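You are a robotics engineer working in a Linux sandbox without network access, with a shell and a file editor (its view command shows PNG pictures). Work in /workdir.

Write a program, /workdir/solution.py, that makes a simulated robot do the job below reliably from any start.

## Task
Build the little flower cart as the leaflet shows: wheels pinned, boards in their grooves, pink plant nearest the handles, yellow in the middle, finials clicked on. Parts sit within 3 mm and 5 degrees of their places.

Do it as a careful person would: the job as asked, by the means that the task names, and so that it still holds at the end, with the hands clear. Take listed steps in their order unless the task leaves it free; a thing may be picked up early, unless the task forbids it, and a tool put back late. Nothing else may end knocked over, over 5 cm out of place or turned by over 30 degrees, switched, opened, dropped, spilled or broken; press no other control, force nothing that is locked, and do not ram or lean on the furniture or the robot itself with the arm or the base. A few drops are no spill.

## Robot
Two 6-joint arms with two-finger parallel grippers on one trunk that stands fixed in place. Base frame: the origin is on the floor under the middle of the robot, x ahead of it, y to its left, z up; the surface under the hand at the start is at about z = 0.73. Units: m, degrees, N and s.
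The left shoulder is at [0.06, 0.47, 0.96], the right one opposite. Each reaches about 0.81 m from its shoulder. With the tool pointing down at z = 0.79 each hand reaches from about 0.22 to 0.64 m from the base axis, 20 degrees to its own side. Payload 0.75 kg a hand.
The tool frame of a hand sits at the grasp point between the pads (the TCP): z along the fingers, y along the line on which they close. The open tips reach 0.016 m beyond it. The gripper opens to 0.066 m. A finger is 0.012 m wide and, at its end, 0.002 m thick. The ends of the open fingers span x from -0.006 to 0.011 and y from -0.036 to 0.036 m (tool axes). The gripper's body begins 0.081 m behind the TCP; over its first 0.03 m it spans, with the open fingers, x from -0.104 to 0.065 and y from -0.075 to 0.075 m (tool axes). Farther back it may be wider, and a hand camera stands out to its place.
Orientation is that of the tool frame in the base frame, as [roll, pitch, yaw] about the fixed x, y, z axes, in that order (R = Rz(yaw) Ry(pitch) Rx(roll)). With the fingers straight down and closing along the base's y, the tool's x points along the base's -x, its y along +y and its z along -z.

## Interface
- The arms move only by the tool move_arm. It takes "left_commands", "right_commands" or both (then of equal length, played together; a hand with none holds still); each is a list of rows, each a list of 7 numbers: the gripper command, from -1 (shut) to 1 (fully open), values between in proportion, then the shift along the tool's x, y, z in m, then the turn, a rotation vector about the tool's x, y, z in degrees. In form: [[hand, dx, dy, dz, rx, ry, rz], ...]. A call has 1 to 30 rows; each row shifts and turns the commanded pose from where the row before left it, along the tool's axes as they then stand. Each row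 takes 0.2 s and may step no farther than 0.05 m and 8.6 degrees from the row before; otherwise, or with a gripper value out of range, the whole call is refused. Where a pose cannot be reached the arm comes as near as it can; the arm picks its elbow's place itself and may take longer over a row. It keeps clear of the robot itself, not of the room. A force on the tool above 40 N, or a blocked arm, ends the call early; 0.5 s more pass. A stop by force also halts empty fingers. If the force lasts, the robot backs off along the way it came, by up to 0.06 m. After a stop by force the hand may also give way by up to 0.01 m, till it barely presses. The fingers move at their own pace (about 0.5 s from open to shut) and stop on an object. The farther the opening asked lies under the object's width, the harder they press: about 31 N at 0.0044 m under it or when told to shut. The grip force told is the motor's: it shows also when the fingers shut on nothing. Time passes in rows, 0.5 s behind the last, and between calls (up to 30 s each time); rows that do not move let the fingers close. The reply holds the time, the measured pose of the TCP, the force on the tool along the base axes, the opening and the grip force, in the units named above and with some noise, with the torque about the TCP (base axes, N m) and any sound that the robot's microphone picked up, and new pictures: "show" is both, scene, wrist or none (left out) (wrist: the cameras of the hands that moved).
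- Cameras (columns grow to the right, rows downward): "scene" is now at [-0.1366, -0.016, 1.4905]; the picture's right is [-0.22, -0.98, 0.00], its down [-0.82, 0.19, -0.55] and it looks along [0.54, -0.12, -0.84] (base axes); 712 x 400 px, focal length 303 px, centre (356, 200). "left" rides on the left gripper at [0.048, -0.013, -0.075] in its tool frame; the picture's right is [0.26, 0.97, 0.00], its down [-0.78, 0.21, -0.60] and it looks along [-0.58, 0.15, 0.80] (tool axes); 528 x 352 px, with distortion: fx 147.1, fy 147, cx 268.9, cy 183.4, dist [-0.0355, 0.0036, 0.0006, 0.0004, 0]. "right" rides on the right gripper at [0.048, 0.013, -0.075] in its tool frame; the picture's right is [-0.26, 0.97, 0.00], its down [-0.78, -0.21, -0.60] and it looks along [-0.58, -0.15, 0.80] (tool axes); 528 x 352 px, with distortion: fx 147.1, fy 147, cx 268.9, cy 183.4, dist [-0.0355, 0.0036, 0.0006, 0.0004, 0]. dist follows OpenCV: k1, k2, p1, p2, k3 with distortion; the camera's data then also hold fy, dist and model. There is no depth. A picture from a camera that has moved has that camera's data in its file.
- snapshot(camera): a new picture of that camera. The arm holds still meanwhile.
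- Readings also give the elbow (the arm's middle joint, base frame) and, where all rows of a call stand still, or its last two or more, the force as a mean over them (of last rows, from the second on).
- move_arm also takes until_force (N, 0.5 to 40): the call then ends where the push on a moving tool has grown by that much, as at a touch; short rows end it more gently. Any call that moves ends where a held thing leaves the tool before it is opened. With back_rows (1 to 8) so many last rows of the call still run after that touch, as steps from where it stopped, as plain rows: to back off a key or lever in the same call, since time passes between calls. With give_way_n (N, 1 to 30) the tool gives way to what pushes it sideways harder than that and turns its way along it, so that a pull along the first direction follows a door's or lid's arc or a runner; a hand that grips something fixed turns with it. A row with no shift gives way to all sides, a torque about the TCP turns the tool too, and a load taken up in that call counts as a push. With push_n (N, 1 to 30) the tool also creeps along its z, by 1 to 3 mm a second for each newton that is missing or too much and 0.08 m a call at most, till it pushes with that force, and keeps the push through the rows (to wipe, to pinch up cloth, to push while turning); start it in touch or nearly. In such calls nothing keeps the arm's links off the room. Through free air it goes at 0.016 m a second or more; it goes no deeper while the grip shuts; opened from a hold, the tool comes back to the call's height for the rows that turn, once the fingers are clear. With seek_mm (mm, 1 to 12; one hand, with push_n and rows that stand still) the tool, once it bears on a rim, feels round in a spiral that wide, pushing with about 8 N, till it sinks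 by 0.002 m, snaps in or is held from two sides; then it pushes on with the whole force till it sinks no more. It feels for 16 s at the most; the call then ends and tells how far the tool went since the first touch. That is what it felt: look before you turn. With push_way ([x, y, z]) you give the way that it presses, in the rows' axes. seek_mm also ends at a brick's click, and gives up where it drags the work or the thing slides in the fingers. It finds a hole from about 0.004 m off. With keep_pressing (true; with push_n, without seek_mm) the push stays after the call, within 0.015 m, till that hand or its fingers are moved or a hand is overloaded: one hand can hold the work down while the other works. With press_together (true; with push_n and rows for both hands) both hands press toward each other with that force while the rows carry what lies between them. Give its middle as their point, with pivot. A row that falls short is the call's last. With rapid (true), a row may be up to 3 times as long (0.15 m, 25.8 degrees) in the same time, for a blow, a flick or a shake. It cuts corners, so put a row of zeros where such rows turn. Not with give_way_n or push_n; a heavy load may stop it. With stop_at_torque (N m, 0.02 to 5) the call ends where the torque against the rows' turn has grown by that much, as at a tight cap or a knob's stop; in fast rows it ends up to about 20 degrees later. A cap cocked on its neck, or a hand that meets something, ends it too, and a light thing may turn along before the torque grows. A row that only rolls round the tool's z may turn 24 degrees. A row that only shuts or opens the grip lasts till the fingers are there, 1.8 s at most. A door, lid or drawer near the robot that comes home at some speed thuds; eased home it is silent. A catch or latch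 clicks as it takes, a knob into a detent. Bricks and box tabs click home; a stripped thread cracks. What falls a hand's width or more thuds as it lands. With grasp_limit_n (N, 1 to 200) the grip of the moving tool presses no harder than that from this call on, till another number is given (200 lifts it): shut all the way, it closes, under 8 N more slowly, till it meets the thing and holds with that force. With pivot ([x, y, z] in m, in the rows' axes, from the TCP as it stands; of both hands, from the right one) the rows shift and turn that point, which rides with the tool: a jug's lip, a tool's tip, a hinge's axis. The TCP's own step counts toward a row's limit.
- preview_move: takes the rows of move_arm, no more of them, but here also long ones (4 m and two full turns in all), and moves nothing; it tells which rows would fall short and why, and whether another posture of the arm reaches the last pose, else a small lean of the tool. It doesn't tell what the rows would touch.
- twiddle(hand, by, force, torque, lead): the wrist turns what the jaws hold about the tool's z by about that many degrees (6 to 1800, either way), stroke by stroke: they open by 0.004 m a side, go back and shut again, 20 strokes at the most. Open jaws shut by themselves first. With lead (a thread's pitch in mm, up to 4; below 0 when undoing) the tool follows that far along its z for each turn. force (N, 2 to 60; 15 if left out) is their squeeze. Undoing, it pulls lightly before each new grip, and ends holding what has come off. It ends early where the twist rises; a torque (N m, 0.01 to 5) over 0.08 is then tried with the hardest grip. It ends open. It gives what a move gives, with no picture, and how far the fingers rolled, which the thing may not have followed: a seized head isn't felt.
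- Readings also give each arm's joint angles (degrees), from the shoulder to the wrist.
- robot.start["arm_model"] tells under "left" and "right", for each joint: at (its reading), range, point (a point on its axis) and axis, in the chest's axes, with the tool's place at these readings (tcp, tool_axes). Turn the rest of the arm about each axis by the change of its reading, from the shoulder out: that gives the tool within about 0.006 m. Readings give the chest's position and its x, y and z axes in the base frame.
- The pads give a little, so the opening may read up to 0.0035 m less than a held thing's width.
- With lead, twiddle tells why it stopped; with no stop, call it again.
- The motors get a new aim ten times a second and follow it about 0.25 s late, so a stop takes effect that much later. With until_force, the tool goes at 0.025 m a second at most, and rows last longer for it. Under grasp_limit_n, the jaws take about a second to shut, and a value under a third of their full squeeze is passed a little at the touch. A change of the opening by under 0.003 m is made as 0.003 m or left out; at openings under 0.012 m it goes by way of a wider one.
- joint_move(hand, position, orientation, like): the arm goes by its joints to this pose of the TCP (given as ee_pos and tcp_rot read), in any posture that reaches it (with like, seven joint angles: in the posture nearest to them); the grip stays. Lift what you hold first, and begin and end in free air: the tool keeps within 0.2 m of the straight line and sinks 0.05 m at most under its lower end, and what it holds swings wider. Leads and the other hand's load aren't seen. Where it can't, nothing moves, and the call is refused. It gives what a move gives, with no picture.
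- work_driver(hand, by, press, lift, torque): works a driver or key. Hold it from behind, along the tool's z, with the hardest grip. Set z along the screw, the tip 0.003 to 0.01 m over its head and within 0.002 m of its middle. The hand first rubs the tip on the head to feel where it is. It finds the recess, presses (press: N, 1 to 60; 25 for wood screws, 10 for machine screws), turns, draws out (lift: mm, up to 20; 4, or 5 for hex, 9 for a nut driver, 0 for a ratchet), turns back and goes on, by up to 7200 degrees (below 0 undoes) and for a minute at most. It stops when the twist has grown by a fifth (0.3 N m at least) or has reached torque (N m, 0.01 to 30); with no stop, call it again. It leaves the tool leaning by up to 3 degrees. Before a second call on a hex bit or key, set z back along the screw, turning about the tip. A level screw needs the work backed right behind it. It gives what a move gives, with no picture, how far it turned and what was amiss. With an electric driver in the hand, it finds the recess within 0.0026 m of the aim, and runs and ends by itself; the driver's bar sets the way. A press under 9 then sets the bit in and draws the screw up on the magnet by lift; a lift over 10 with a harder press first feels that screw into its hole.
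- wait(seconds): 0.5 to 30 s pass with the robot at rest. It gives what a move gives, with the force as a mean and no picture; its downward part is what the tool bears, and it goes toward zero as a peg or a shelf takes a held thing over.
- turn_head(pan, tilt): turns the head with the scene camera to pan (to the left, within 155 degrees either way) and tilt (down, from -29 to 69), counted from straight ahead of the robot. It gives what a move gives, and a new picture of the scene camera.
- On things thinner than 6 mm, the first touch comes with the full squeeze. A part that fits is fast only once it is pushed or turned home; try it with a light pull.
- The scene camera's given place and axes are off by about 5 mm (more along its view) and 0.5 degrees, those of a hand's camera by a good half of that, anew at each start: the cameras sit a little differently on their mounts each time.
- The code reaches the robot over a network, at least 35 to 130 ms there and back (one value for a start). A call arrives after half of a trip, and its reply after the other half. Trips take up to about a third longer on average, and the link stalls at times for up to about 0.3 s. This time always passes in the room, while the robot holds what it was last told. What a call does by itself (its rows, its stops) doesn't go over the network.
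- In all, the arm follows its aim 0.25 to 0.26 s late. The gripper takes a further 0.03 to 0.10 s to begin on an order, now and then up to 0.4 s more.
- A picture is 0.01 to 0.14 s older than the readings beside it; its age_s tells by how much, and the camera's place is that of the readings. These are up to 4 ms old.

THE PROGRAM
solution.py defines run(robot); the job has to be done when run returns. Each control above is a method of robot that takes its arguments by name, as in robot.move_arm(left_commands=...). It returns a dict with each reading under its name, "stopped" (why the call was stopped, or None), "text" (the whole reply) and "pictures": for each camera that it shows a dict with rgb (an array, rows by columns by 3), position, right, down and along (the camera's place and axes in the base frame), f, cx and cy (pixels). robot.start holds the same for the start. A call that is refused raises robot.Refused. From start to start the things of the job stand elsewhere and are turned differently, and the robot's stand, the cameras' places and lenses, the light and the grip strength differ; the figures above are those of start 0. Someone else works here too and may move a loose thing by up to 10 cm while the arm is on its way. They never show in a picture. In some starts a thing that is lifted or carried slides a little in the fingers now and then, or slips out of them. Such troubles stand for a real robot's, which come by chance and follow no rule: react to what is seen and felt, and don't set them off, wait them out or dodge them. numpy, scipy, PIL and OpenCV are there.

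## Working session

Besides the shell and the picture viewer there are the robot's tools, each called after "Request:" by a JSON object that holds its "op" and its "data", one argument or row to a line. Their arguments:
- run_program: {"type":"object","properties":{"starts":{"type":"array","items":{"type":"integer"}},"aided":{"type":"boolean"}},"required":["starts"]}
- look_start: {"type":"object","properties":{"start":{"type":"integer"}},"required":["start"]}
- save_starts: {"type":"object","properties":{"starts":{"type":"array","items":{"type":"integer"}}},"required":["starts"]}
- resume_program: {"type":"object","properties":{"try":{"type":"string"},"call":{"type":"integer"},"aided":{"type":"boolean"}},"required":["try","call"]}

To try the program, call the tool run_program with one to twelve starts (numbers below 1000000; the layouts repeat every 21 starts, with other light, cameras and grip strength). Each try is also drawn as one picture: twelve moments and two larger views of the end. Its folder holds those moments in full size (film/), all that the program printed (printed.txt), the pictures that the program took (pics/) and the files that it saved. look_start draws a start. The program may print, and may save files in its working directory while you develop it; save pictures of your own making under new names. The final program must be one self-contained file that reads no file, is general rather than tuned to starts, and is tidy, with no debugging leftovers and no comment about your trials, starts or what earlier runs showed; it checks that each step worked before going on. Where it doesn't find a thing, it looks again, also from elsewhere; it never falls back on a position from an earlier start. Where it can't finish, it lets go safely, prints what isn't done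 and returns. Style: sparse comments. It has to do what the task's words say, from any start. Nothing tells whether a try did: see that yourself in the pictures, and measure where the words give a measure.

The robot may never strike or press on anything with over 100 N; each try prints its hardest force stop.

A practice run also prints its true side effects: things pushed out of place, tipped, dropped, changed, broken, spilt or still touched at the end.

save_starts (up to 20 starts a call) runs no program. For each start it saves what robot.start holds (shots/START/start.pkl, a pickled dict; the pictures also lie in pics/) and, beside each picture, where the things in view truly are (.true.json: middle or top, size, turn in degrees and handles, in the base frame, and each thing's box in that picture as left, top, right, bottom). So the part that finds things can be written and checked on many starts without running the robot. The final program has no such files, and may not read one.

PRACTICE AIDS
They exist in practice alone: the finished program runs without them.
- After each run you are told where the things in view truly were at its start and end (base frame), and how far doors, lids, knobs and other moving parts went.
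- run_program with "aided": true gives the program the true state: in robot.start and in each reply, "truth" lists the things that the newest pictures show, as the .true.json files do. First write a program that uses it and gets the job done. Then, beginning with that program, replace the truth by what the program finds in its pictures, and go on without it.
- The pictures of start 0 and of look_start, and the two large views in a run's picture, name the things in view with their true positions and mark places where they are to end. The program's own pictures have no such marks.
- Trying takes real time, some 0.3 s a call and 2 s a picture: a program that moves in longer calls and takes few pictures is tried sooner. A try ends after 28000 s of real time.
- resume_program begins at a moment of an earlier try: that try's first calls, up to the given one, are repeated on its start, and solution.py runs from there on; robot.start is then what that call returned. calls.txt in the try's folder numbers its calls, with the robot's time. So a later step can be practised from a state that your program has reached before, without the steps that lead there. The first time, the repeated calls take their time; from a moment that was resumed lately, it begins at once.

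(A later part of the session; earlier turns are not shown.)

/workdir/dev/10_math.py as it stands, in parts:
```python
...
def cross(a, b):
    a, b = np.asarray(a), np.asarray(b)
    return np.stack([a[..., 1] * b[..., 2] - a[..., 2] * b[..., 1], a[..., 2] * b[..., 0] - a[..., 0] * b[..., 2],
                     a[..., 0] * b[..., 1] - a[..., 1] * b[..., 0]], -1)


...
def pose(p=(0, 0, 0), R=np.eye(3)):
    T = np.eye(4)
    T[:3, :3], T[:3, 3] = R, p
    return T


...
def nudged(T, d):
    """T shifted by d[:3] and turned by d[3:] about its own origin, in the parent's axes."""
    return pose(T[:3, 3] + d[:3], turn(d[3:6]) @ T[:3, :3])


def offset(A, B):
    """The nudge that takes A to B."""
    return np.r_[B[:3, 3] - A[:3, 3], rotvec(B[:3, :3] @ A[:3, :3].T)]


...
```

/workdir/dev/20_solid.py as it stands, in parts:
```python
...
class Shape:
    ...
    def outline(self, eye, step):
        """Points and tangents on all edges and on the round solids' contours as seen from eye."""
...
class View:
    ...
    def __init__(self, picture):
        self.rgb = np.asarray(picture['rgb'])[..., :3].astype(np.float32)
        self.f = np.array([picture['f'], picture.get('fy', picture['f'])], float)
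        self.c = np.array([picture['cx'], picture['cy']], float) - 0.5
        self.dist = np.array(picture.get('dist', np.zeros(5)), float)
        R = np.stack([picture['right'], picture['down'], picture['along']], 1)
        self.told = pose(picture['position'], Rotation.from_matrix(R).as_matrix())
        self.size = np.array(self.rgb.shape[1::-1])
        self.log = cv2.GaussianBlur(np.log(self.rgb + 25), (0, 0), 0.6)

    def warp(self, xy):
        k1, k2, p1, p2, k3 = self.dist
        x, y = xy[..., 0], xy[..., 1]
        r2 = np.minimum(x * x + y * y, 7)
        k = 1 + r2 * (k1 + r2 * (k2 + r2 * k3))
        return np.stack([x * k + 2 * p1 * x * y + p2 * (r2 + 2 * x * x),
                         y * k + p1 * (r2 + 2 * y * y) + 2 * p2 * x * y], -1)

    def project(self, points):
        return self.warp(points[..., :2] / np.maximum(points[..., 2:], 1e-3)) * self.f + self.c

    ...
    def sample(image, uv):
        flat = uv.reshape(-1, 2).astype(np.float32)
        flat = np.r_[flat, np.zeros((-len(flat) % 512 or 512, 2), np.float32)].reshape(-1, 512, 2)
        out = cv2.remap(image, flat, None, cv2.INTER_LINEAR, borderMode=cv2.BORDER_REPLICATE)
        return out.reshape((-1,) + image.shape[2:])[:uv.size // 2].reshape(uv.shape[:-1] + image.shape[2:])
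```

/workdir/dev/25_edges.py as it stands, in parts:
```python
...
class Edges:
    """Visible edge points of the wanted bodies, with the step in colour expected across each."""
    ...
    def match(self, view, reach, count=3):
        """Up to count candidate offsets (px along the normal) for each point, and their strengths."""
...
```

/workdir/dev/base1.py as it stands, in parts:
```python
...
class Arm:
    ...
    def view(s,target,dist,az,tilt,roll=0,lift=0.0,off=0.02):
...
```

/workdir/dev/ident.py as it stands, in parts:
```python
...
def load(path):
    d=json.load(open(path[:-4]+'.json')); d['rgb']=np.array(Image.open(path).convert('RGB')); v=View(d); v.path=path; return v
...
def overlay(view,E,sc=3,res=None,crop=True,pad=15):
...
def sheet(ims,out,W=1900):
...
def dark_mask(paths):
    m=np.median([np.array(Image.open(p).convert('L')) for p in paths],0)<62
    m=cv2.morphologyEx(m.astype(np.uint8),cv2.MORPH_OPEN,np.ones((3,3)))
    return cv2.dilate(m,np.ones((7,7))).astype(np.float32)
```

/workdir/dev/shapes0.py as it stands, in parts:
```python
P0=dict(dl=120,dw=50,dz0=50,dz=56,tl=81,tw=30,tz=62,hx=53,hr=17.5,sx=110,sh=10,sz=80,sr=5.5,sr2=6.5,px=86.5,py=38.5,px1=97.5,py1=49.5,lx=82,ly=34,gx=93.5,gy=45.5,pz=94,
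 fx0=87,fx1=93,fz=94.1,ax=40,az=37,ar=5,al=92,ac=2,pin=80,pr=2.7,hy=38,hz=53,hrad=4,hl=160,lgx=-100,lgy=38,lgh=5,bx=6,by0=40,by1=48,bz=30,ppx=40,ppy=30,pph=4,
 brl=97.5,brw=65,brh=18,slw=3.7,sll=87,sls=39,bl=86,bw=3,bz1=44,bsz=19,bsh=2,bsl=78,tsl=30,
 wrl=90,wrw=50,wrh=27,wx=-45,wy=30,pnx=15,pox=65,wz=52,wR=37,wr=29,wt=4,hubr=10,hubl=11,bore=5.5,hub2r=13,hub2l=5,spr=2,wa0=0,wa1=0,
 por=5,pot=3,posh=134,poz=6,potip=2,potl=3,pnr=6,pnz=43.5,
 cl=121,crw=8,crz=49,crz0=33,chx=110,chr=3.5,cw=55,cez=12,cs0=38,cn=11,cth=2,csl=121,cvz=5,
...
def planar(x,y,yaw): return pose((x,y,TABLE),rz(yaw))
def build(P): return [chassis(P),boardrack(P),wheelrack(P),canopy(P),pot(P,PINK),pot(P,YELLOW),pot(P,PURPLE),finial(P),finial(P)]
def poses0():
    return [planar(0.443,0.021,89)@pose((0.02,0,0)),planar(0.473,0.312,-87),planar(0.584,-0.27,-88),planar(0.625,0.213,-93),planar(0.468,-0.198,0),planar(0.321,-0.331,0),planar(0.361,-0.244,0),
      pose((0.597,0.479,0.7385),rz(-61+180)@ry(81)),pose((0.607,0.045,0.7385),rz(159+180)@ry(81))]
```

View /workdir/pics/a.png

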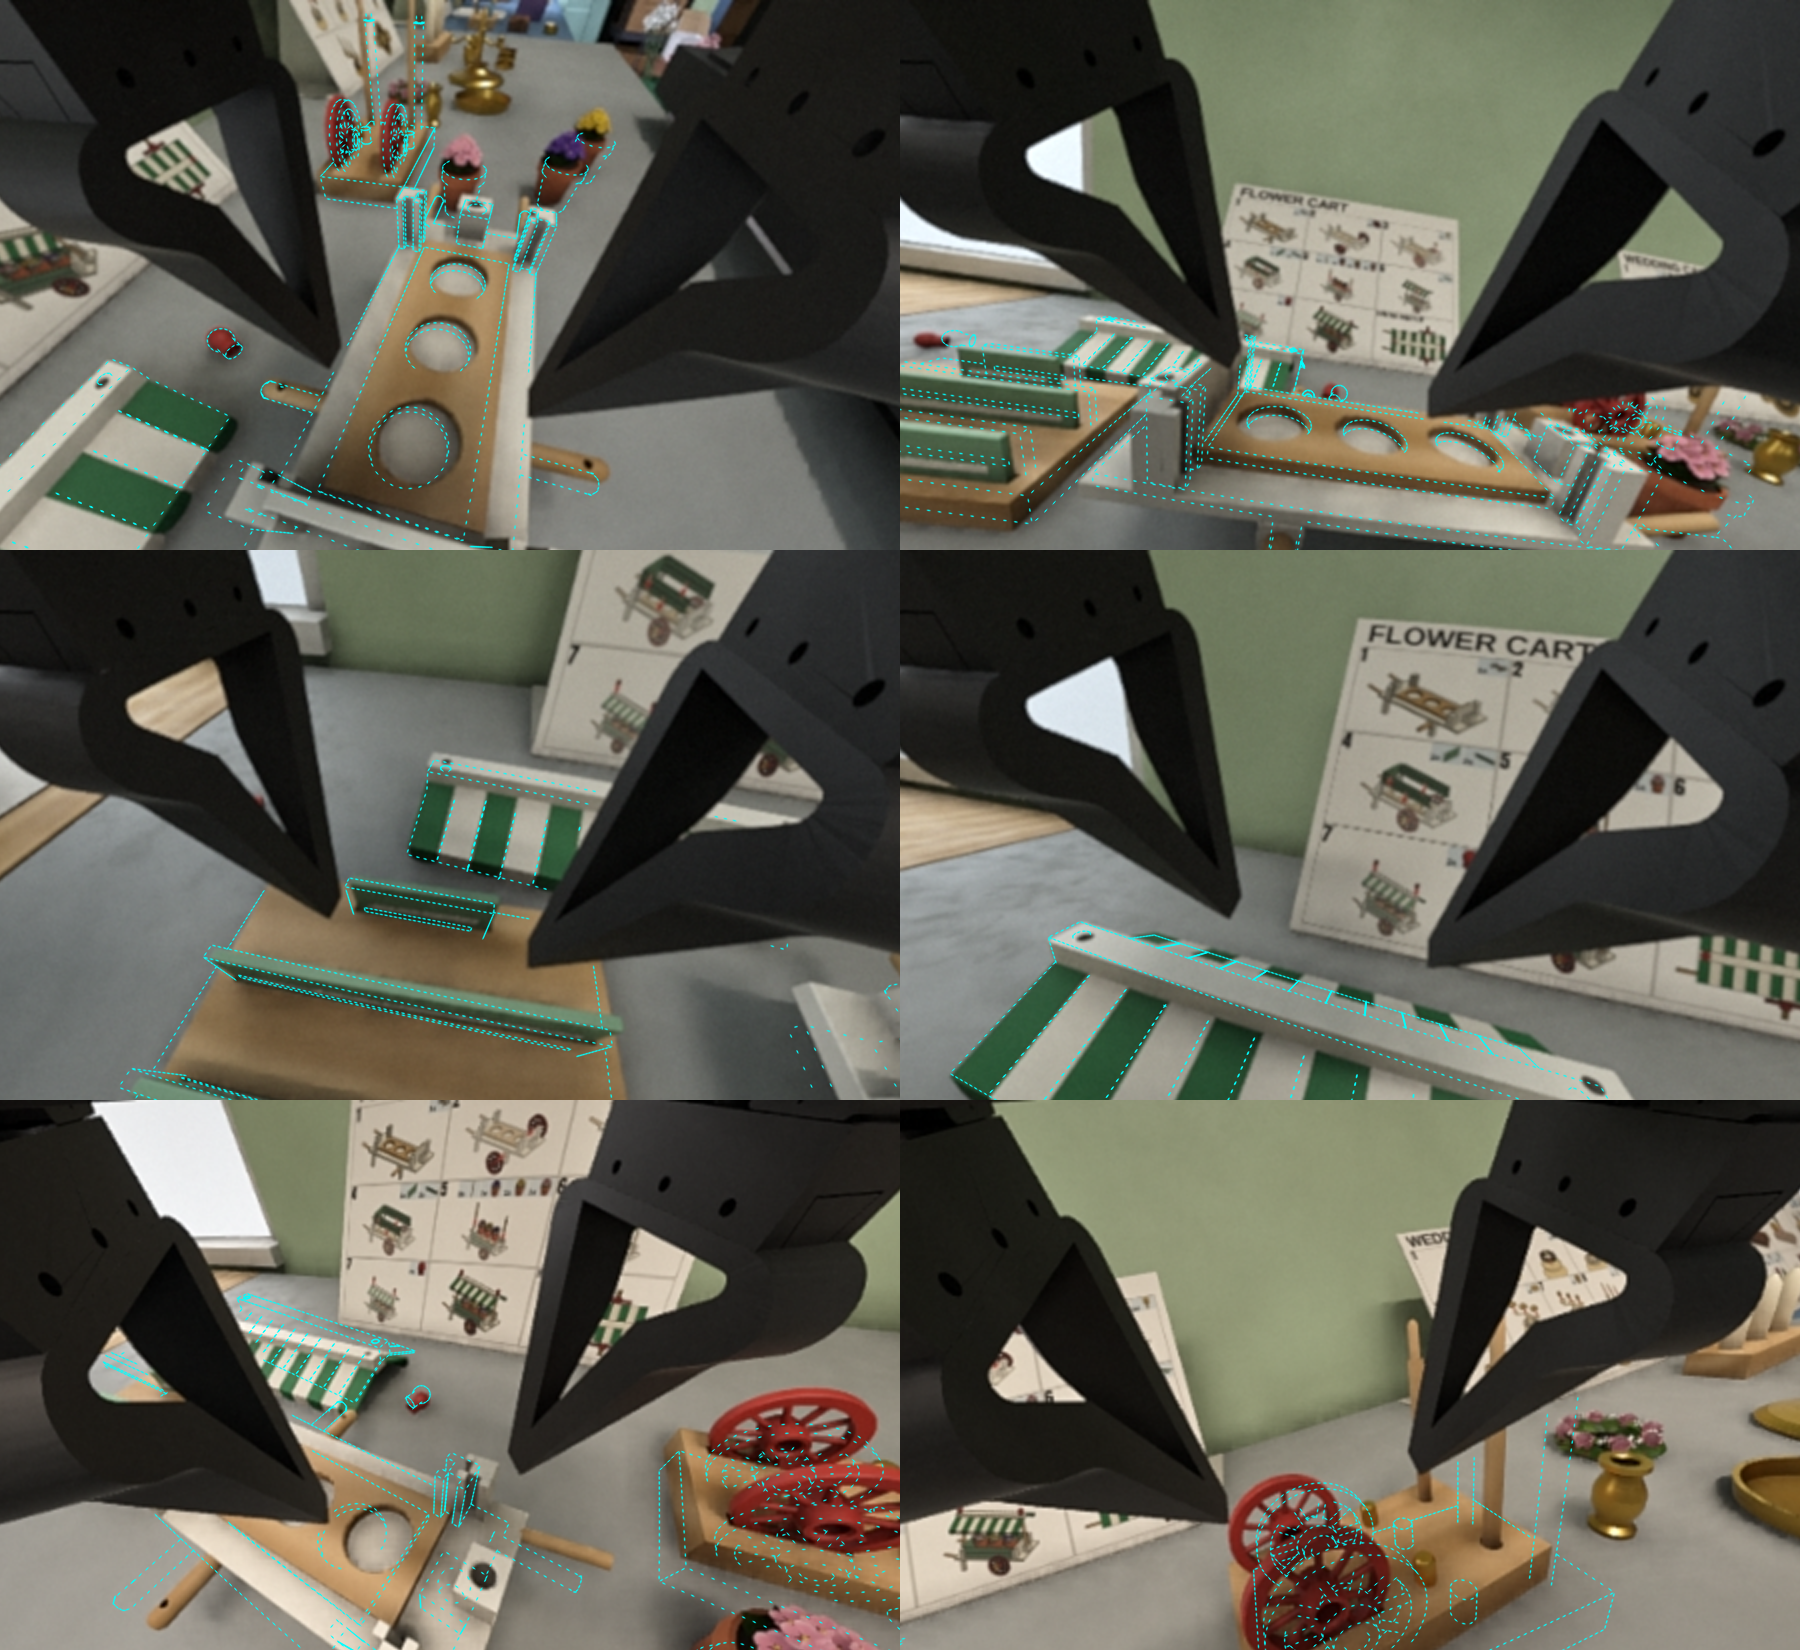

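```bash
cd /workdir; cat >> dev/25_edges.py <<'EOF'


class Fit:
    """Nudges a camera and some bodies until their edges lie on the picture's.

    The unknowns are six numbers for the camera and six for each wanted body, with prior covariance `spread`.
    """

    def __init__(self, view, cam, bodies, wanted, spread, hidden=None, spacing=3.0):
        self.view, self.cam, self.bodies, self.wanted = view, cam, bodies, list(wanted)
        self.spread, self.hidden, self.spacing = spread + 1e-12 * np.eye(len(spread)), hidden, spacing
        self.firm = np.linalg.inv(self.spread)
        self.y, self.after = np.zeros(len(spread)), self.spread
        self.trace()

    def placed(self, y):
        bodies = list(self.bodies)
        for n, i in enumerate(self.wanted):
            bodies[i] = bodies[i][0], nudged(bodies[i][1], y[6 * n + 6:6 * n + 12])
        return nudged(self.cam, y[:6]), bodies

    def trace(self):
        cam, bodies = self.placed(self.y)
        self.edges = Edges(self.view, cam, bodies, self.wanted, self.hidden, self.spacing)

    def pixels(self, y):
        """Where the edge points fall for y, and how they move with it."""
        (cam, bodies), e = self.placed(y), self.edges
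        world, J = np.zeros((len(e), 3)), np.zeros((len(e), 2, len(y)))
        for i in self.wanted:
            world[e.body == i] = put(bodies[i][1], e.local[e.body == i])
        p = put(inv(cam), world)
        uv = self.view.project(p)
        D = np.stack([self.view.project(p + 1e-5 * axis) - uv for axis in cam[:3, :3]], -1) / 1e-5
        J[..., :3], J[..., 3:6] = -D, -cross((world - cam[:3, 3])[:, None], D)
        for n, i in enumerate(self.wanted):
            k = e.body == i
            J[k, :, 6 * n + 6:6 * n + 9] = D[k]
            J[k, :, 6 * n + 9:6 * n + 12] = cross((world[k] - bodies[i][1][:3, 3])[:, None], D[k])
        return uv, J

    def weights(self):
        e = self.edges
        return e.length * np.where(e.clean, 1, 0.3) * np.where(e.either, 0.5, 1)

    def refine(self, y, reach, scales):
        """Robust least squares on the picture edges within reach (px); returns y and its score."""
        e, weight = self.edges, self.weights()
        e.uv = self.pixels(y)[0]
        found, strength = e.match(self.view, reach)
        rows = np.arange(len(e))
        for scale in scales:
            uv, J = self.pixels(y)
            J = (J * e.normal[..., None]).sum(1)
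            miss = found - ((uv - e.uv) * e.normal).sum(1)[:, None]
            like = strength ** 2 / (1 + (miss / scale) ** 2) ** 2
            best = like.argmax(1)
            self.miss, self.like = miss[rows, best], like[rows, best]
            w = weight * self.like / max(scale, 0.6) ** 2
            for i in self.wanted:
                w[e.body == i] /= 1 + weight[e.body == i].sum() / 150
            self.after = np.linalg.inv(self.firm + (J.T * w) @ J)
            y = y + self.after @ (J.T @ (w * self.miss) - self.firm @ y)
        return y, (weight * self.like).sum() - 0.5 * y @ self.firm @ y

    def guesses(self, count, tries):
        """A few well separated values of y that suit the picture, by an annealed random search."""
        rng, e = np.random.default_rng(1), self.edges
        weight = self.weights()
        k = rng.choice(len(e), min(len(e), 220), replace=False, p=weight / weight.sum())
        uv, J = self.pixels(self.y)
        root = np.linalg.cholesky(self.spread)
        _, size, modes = np.linalg.svd((J[k] @ root).reshape(-1, len(root)) / np.sqrt(len(k)), full_matrices=False)
        size, root = size[size > 0.5], root @ modes[size > 0.5].T
        if not len(size) or size[0] < 1.2:
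            return []
        move, base = (J[k] @ root).reshape(-1, len(size)), uv[k] - J[k] @ self.y
        probe = (e.normal[k][:, :, None] * e.way[k][:, None]).reshape(-1, 6).astype(np.float32)
        z = rng.normal(size=(int(tries * min(1, size[0] / 8)), len(size))) * 1.25
        for blur in (3.0, 2.0, 1.5, 1.0):
            at = base + (z @ move.T).reshape(len(z), -1, 2)
            s = sum((self.view.sample(g, at) * probe[:, 3 * i:3 * i + 3]).sum(-1)
                    for i, g in enumerate(self.view.slopes(blur)))
            s = np.where(e.either[k], abs(s), s)
            score = (s / (abs(s) + 0.35 * e.expected[k])).mean(1) - 0.004 * (z * z).sum(1)
            kept = []
            for i in np.argsort(-score)[:300]:
                if len(kept) < 8 * blur and all(np.linalg.norm((z[i] - j) * size) > 1.2 * blur for j in kept):
                    kept.append(z[i])
            z = np.repeat(kept, 30, 0)
            z[np.arange(len(z)) % 30 > 0] += rng.normal(size=(29 * len(kept), len(size))) * np.minimum(
                0.5 * blur / size, 0.7)
        return [root @ z for z in kept[:count]]

    def run(self, search=True, tries=2500):
        if len(self.edges) > 5:
            starts = [self.y] + (self.guesses(4, tries) if search else [])
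            self.y = max((self.refine(self.refine(y, 5, (3, 2, 1.5))[0], 2, (1, 0.8)) for y in starts),
                         key=lambda r: r[1])[0]
            self.trace()
        self.match, self.seen = dict.fromkeys(self.wanted, 0.0), dict.fromkeys(self.wanted, 0.0)
        if len(self.edges) > 5:
            self.y, self.score = self.refine(self.y, 3, (1.2, 0.8, 0.6, 0.5))
            weight = self.weights()
            for i in self.wanted:
                k = self.edges.body == i
                self.seen[i] = weight[k].sum()
                self.match[i] = weight[k] @ ((self.like[k] > 0.04) & (abs(self.miss[k]) < 0.8)) / (self.seen[i] + 1e-6)
        return self
EOF
python3 - <<'EOF'
p='/workdir/dev/20_solid.py'; s=open(p).read()
s=s.replace("""(0, 0), 0.6)

""","""(0, 0), 0.6)
        self.blurred = {}

    def slopes(self, blur):
        if blur not in self.blurred:
            image = cv2.GaussianBlur(self.log, (0, 0), blur)
            self.blurred[blur] = [cv2.Sobel(image, -1, *way, scale=0.25 * blur) for way in ((1, 0), (0, 1))]
        return self.blurred[blur]

""",1)
open(p,'w').write(s)
EOF
cat > dev/t2.py <<'EOF'
exec(open('/workdir/dev/ident.py').read()); exec(open('/workdir/dev/shapes0.py').read())
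D='/workdir/runs/004_start0/pics/'
M={s:dark_mask(glob.glob(D+f'*_{s}.png')) for s in ('left','right')}
names=sorted(p.split('/')[-1][:-4] for p in glob.glob(D+'*.png') if 'scene' not in p and int(p.split('/')[-1][:3])>=15)
B=list(zip(build(P0),poses0())); cams={}
for n in names:
    v=load(D+n+'.png'); t=time.time()
    W=[i for i in range(len(B)) if np.linalg.norm(B[i][1][:3,3]-v.told[:3,3])<0.4]
    sd=np.r_[[0.008]*3,[0.05]*3,np.tile([0.001,0.001,1e-5,1e-5,1e-5,0.01],len(W))]
    if 0 in W and int(n[:3])>30: sd[6:8]=0.004; sd[11]=0.03
    F=Fit(v,v.told,B,W,np.diag(sd**2),M[n[4:]]).run()
    cams[n]=F.placed(F.y)[0]
    print(n,len(F.edges),round(time.time()-t,2),(F.y[:3]*1000).round(1),(F.y[3:6]/DEG).round(1),{i:round(float(F.match[i]),2) for i in W if F.seen[i]>20},(F.y[6:8]*1000).round(1),(F.y[11]/DEG).round(1))
pickle.dump(cams,open('/workdir/dev/cams0.pkl','wb'))
EOF
python3 dev/t2.py
```

```text
015_left 1142 0.4 [ 2.7  5.3 -1.4] [-0.   0.5 -1.8] {0: 0.43, 1: 0.78, 3: 0.81} [-0.4  0.3] 0.1
017_left 875 0.29 [ 5.6  5.3 -1.5] [-0.5  0.2 -1.6] {0: 0.45, 3: 0.62, 4: 0.37, 6: 0.49, 8: 0.99} [-0.  -0.2] 0.3
019_left 1501 0.39 [-1.7  4.6 -2. ] [ 0.5  0.4 -1.8] {0: 0.39, 1: 0.71, 3: 0.77} [-0.3 -0.3] 0.3
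022_left 1169 0.35 [ 3.8  3.  -3.7] [-0.  -0.1 -1.5] {0: 0.43, 3: 0.77, 8: 0.99} [-0.   0.1] 0.2
025_left 980 0.33 [ 4.4 -2.4 -2.8] [ 0.3 -0.6 -1.9] {0: 0.46, 3: 0.49, 8: 0.97} [-0.4 -0.1] 0.5
027_left 1465 0.41 [ 3.3  0.9 -0.6] [ 0.1  0.3 -2.2] {0: 0.43, 1: 0.78, 3: 0.76} [ 0.  -0.1] 0.2
030_left 1264 0.35 [ 4.9  1.5 -3.4] [ 0.7  0.  -1.4] {0: 0.52, 1: 0.66, 3: 0.78} [-0.   0.4] 0.2
032_left 837 0.29 [ 4.2  5.6 -3.1] [ 0.3  0.2 -2. ] {0: 0.35, 3: 0.71} [-0.3 -0.4] -0.1
034_left 1283 0.34 [ 3.6  1.8 -3.6] [ 0.6 -0.7 -1.6] {0: 0.3, 2: 0.41, 3: 0.46, 6: 0.76, 8: 0.95} [0.2 0.4] -0.0
040_left 881 0.31 [ 3.5 -0.4  2.2] [ 0.3  1.3 -1.8] {0: 0.5, 1: 0.7, 3: 0.8, 4: 0.42} [ 1.1 -0. ] 0.2
042_left 858 0.31 [ 1.8 -3.1 -0.2] [-0.2 -0.1 -1.6] {0: 0.44, 3: 0.72} [ 2.2 -1.7] -1.2
045_left 1362 0.37 [ 1.4  5.6 -1. ] [ 0.2  0.4 -2.3] {0: 0.38, 1: 0.74, 3: 0.68} [ 3.8 -0.6] -2.4
050_left 916 0.27 [ 1.5 -0.2 -1.2] [ 0.9  0.9 -1.9] {0: 0.38, 1: 0.7, 3: 0.84} [0.6 1.9] 0.0
052_left 1044 0.26 [-0.7  4.2 -2. ] [ 0.3  0.9 -1.7] {0: 0.18, 1: 0.72, 3: 0.71} [-1.4  0.2] -1.1
055_left 841 0.23 [ 5.2 -1.2 -1.5] [ 0.9  0.3 -1.8] {1: 0.58, 3: 0.74} [-0.2  0.2] 0.3
057_left 1011 0.31 [ 2.4 -0.9 -2.6] [ 1.   0.3 -1.7] {1: 0.62, 3: 0.71} [0. 0.] 0.0
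060_left 1063 0.31 [ 4.4 -5.3 -3.9] [ 0.5  1.  -1.6] {0: 0.33, 1: 0.65, 3: 0.82} [4.5 1.1] -0.2
065_left 772 0.28 [ 1.3  3.3 -6. ] [ 1.   0.5 -1.3] {3: 0.8} [0. 0.] 0.0
067_left 903 0.32 [ 1.2  4.1 -5.3] [ 0.8  0.7 -1.2] {3: 0.73} [0. 0.] 0.0
070_left 713 0.25 [ 5.1 -0.3 -4.3] [ 0.8  0.4 -1.5] {1: 0.58, 3: 0.75} [0.2 0.3] 0.5
075_left 77 0.09 [-1.2  4.2 -3.2] [ 0.7  1.2 -1.7] {3: 0.77, 7: 0.89} [ 0.1 -0. ] -0.1
077_left 385 0.19 [ 5.2  4.  -2.5] [ 0.5  1.7 -1.4] {1: 0.58, 3: 0.6, 7: 0.94} [ 0.5 -0.1] 0.3
080_left 42 0.06 [-3.4  1.8 -3.1] [-0.1  1.2 -0.9] {7: 0.84} [ 0.1 -0.1] -0.1
082_left 254 0.13 [-3.2 -4.  -3.6] [ 0.2  0.7 -1.8] {1: 0.71, 7: 0.89} [-0.2  0.2] 0.4
090_right 1105 0.29 [-6.3  3.8  2.4] [ 3.6  1.  -4.6] {0: 0.45, 2: 0.44, 4: 0.44} [ 3.6 -0.8] -1.4
094_right 680 0.25 [ 0.1 -1.1  0.1] [ 1.8  2.1 -3. ] {0: 0.49} [-0.   0.2] 1.0
099_right 1197 0.37 [-6.6 -4.1  0.4] [ 2.5  1.6 -6.2] {0: 0.5, 2: 0.77, 4: 0.42, 6: 0.28} [4.7 0. ] -2.0
104_right 1372 0.47 [-11.7  -2.6  -1.7] [ 1.   4.  -5.1] {0: 0.35, 1: 0.75, 2: 0.58, 3: 0.86} [4.7 0.1] -1.7
108_right 699 0.23 [-7.5 -3.2  1.5] [ 2.6  2.3 -6.3] {2: 0.67} [0. 0.] 0.0
113_right 1312 0.28 [-4.1  4.5  1.9] [ 3.8 -0.4 -5.2] {0: 0.43, 2: 0.73} [4.6 1.2] -1.6
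118_right 750 0.17 [-2.   4.6  4.7] [ 6.  -0.1 -4.6] {2: 0.66} [0. 0.] 0.0
122_right 447 0.15 [-2.   3.6  4.7] [ 6.9  1.7 -2.3] {2: 0.59} [ 0.  -0.1] 0.1
127_right 773 0.22 [-0.2  3.8  1.8] [ 3.8 -1.4 -5.2] {2: 0.73} [ 0.  -0.1] 0.2
132_right 198 0.15 [ 3.1 -2.8  2.7] [ 2.1 -0.5 -4.4] {4: 0.15, 5: 0.43, 6: 0.54} [0.1 0.1] 0.0
136_right 432 0.18 [0.3 6.4 2.2] [ 3.  -0.8 -6.4] {2: 0.85, 5: 0.37, 6: 0.53} [0.2 0.1] 0.1
```

```bash
cd /workdir; cat > dev/ba.py <<'EOF'
def bundle(views,masks,cams,P,build,poses,which,fixed,iters,pose_sd,sd=3.0,verbose=True,reaches=None):
    """views: name->View; which(name)-> list of (shape idx, pose key); poses: key->T"""
    names=list(views); keys=list(poses); pk=[k for k in P if k not in fixed]; Pin=dict(P); T0=dict(poses); C0=dict(cams)
    nP=len(pk); nK=6*len(keys); N=nP+nK+6*len(names)
    for it in range(iters):
        reach,scale=reaches[it] if reaches else ((4,2.0) if it<iters*0.3 else (3,1.0) if it<iters*0.6 else (2,0.6))
        S=build(P); Sd=[]
        for k in pk:
            s2=build({**P,k:P[k]+1e-3})
            Sd.append([b if (len(a.all)!=len(b.all) or abs(a.p-b.p).max()+abs(a.size-b.size).max()+abs(a.R-b.R).max()>1e-10 or any(abs(m-n).max()>0 for m,n in zip(a.marks,b.marks))) else None for a,b in zip(S,s2)])
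        H=np.zeros((N,N)); g=np.zeros(N); out={}; tot=[]
        for c,n in enumerate(names):
            v=views[n]; lst=which(n); B=[(S[i],poses[k]) for i,k in lst]
            W=[i for i in range(len(B)) if np.linalg.norm(B[i][1][:3,3]-cams[n][:3,3])<0.33]
            F=Fit(v,cams[n],B,W,np.eye(6+6*len(W))*1e-12,masks(n)); E=F.edges
            if len(E)<5: continue
            F.refine(F.y,reach,(scale,)); uv,J=F.pixels(F.y); J=(J*E.normal[...,None]).sum(1)
            A=np.zeros((len(E),N)); A[:,nP+nK+6*c:nP+nK+6*c+6]=J[:,:6]
            for m,i in enumerate(W):
                o=nP+6*keys.index(lst[i][1]); A[:,o:o+6]=J[:,6*m+6:6*m+12]; k=E.body==i
                if not k.any(): continue
                eye=put(inv(B[i][1]),cams[n][:3,3]); step=E.step[k][0]; p0=B[i][0].outline(eye,step)[0]
                for j in range(nP):
                    s2=Sd[j][lst[i][0]]
                    if s2 is None: continue
                    p1=s2.outline(eye,step)[0]
                    if p1.shape!=p0.shape: continue
                    dp=((p1-p0)[E.index[k]]/1e-3)@B[i][1][:3,:3].T
                    A[k,j]=(J[k,6*m+6:6*m+9]*dp).sum(1)
            w=F.weights()*F.like/scale**2
            H+=(A.T*w)@A; g+=A.T@(w*F.miss); out[n]=F; tot.append(np.c_[F.miss,F.like,F.weights()])
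        pr=np.r_[[1/(sd*(5 if k.startswith('wa') else 1))**2 for k in pk],np.concatenate([1/np.array(pose_sd(k))**2 for k in keys]),np.tile([1/0.005**2]*3+[1/0.05**2]*3,len(names))]
        x=np.r_[[P[k]-Pin[k] for k in pk],np.concatenate([offset(T0[k],poses[k]) for k in keys]),np.concatenate([offset(C0[n],cams[n]) for n in names])]
        C=np.linalg.inv(H+np.diag(pr)); d=1.3*C@(g-pr*x)
        P={**P,**{k:P[k]+d[j] for j,k in enumerate(pk)}}
        poses={k:nudged(poses[k],d[nP+6*j:nP+6*j+6]) for j,k in enumerate(keys)}
        cams={n:nudged(cams[n],d[nP+nK+6*j:nP+nK+6*j+6]) for j,n in enumerate(names)}
        t=np.concatenate(tot); ok=(t[:,1]>0.04)&(abs(t[:,0])<0.8)
        if verbose: print(it,'inl',round(t[ok,2].sum()/t[:,2].sum(),3),'rms',np.sqrt(np.average(t[ok,0]**2,weights=t[ok,2])).round(3),flush=True)
    print(', '.join(f'{k}={P[k]:.2f}'+(f'~{np.sqrt(C[j,j]):.1f}' if C[j,j]>0.15**2 else '') for j,k in enumerate(pk)))
    return P,poses,cams,out
EOF
cat > dev/t3.py <<'EOF'
exec(open('/workdir/dev/ident.py').read()); exec(open('/workdir/dev/shapes0.py').read()); exec(open('/workdir/dev/ba.py').read())
D='/workdir/runs/004_start0/pics/'
M={s:dark_mask(glob.glob(D+f'*_{s}.png')) for s in ('left','right')}
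cams=pickle.load(open('/workdir/dev/cams0.pkl','rb')); views={n:load(D+n+'.png') for n in cams}
poses=dict(enumerate(poses0())); poses['c2']=planar(0.448,0.02,87)@pose((0.02,0,0)); poses['c40']=poses[0]; poses['c42']=poses[0]
def which(n):
    k=int(n[:3]); return [(0,0 if k<40 else 'c40' if k==40 else 'c42' if k==42 else 'c2')]+[(i,i) for i in range(1,9)]
psd=lambda k:[0.004,0.004,0.002,0.03,0.03,0.04] if k in('c40','c42') else [0.001,0.001,1e-5,1e-5,1e-5,0.015] if k not in (7,8) else [.001,.001,1e-5,.02,.02,.02]
P,poses,cams,out=bundle(views,lambda n:M[n[4:]],cams,P0,build,poses,which,['cn','bl','poz'],14,psd)
pickle.dump((P,poses,cams),open('/workdir/dev/ba0.pkl','wb'))
sheet([overlay(views[n],out[n].edges,3,out[n].miss,crop=False)[100:850,300:1230][::1] if 0 else overlay(views[n],out[n].edges,3,out[n].miss,crop=False)[400:1056,330:1270] for n in ['022_left','027_left','042_left','104_right','113_right','067_left']],'/workdir/pics/a.png')
EOF
time python3 dev/t3.py
```

```text
0 inl 0.529 rms 0.406
1 inl 0.756 rms 0.328
2 inl 0.79 rms 0.301
3 inl 0.815 rms 0.292
4 inl 0.822 rms 0.29
5 inl 0.823 rms 0.288
6 inl 0.824 rms 0.281
7 inl 0.825 rms 0.279
8 inl 0.827 rms 0.278
9 inl 0.816 rms 0.268
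10 inl 0.816 rms 0.266
11 inl 0.815 rms 0.265
12 inl 0.814 rms 0.265
13 inl 0.814 rms 0.264
dl=118.96~0.2, dw=49.90, dz0=48.28~0.2, dz=55.75~0.2, tl=81.08~0.2, tw=31.94, tz=63.50~0.2, hx=52.85, hr=18.06, sx=110.99~0.2, sh=11.11, sz=79.81~0.2, sr=5.50~3.0, sr2=4.90~0.2, px=86.64, py=38.65, px1=98.03, py1=49.97, lx=82.15, ly=34.04, gx=93.32~0.2, gy=45.39, pz=89.76~0.2, fx0=87.20, fx1=93.08, fz=93.47~0.2, ax=39.99, az=38.87~0.2, ar=6.03, al=92.06~0.2, ac=2.92~0.2, pin=80.46~1.4, pr=2.39~0.9, hy=37.90, hz=55.70~0.3, hrad=4.10, hl=160.66~0.4, lgx=-99.88~0.3, lgy=36.14~0.2, lgh=5.67, bx=6.50~0.5, by0=40.35~0.8, by1=48.71~0.5, bz=28.55~0.8, ppx=38.79~0.4, ppy=31.07~0.3, pph=4.81~0.2, brl=97.69, brw=65.13, brh=17.38, slw=3.70~3.0, sll=87.00~3.0, sls=39.00~3.0, bw=2.80, bz1=43.33, bsz=18.63~0.2, bsh=2.55, bsl=78.97~0.3, tsl=30.34~0.4, wrl=90.15~0.3, wrw=50.06~0.2, wrh=26.58~0.3, wx=-45.00~0.3, wy=29.95, pnx=15.07~0.2, pox=65.12~0.3, wz=51.51~0.3, wR=36.39~0.2, wr=29.12~0.2, wt=3.88, hubr=8.76~0.2, hubl=11.90~0.2, bore=4.46~1.7, hub2r=12.74~0.3, hub2l=3.11~0.5, spr=2.10, wa0=8.81~0.4, wa1=8.65~0.5, por=4.91, pot=3.18, posh=130.35~0.6, potip=1.86~0.4, potl=3.17~1.4, pnr=5.70, pnz=42.48~0.5, cl=121.35~0.2, crw=9.25, crz=48.75~0.2, crz0=32.37~0.4, chx=109.19~0.2, chr=3.20~0.2, cw=55.25, cez=14.53~0.2, cs0=40.96~0.2, cth=3.16~0.5, csl=121.34, cvz=5.00~3.0, pb=15.78~0.3, pt=21.36~0.3, prim=22.87, prz=32.85~0.6, ph=43.99~0.5, fr=9.03, fsr=6.54, fc=2.84~0.2
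real	1m14.730s
user	1m55.111s
sys	0m1.041s
```

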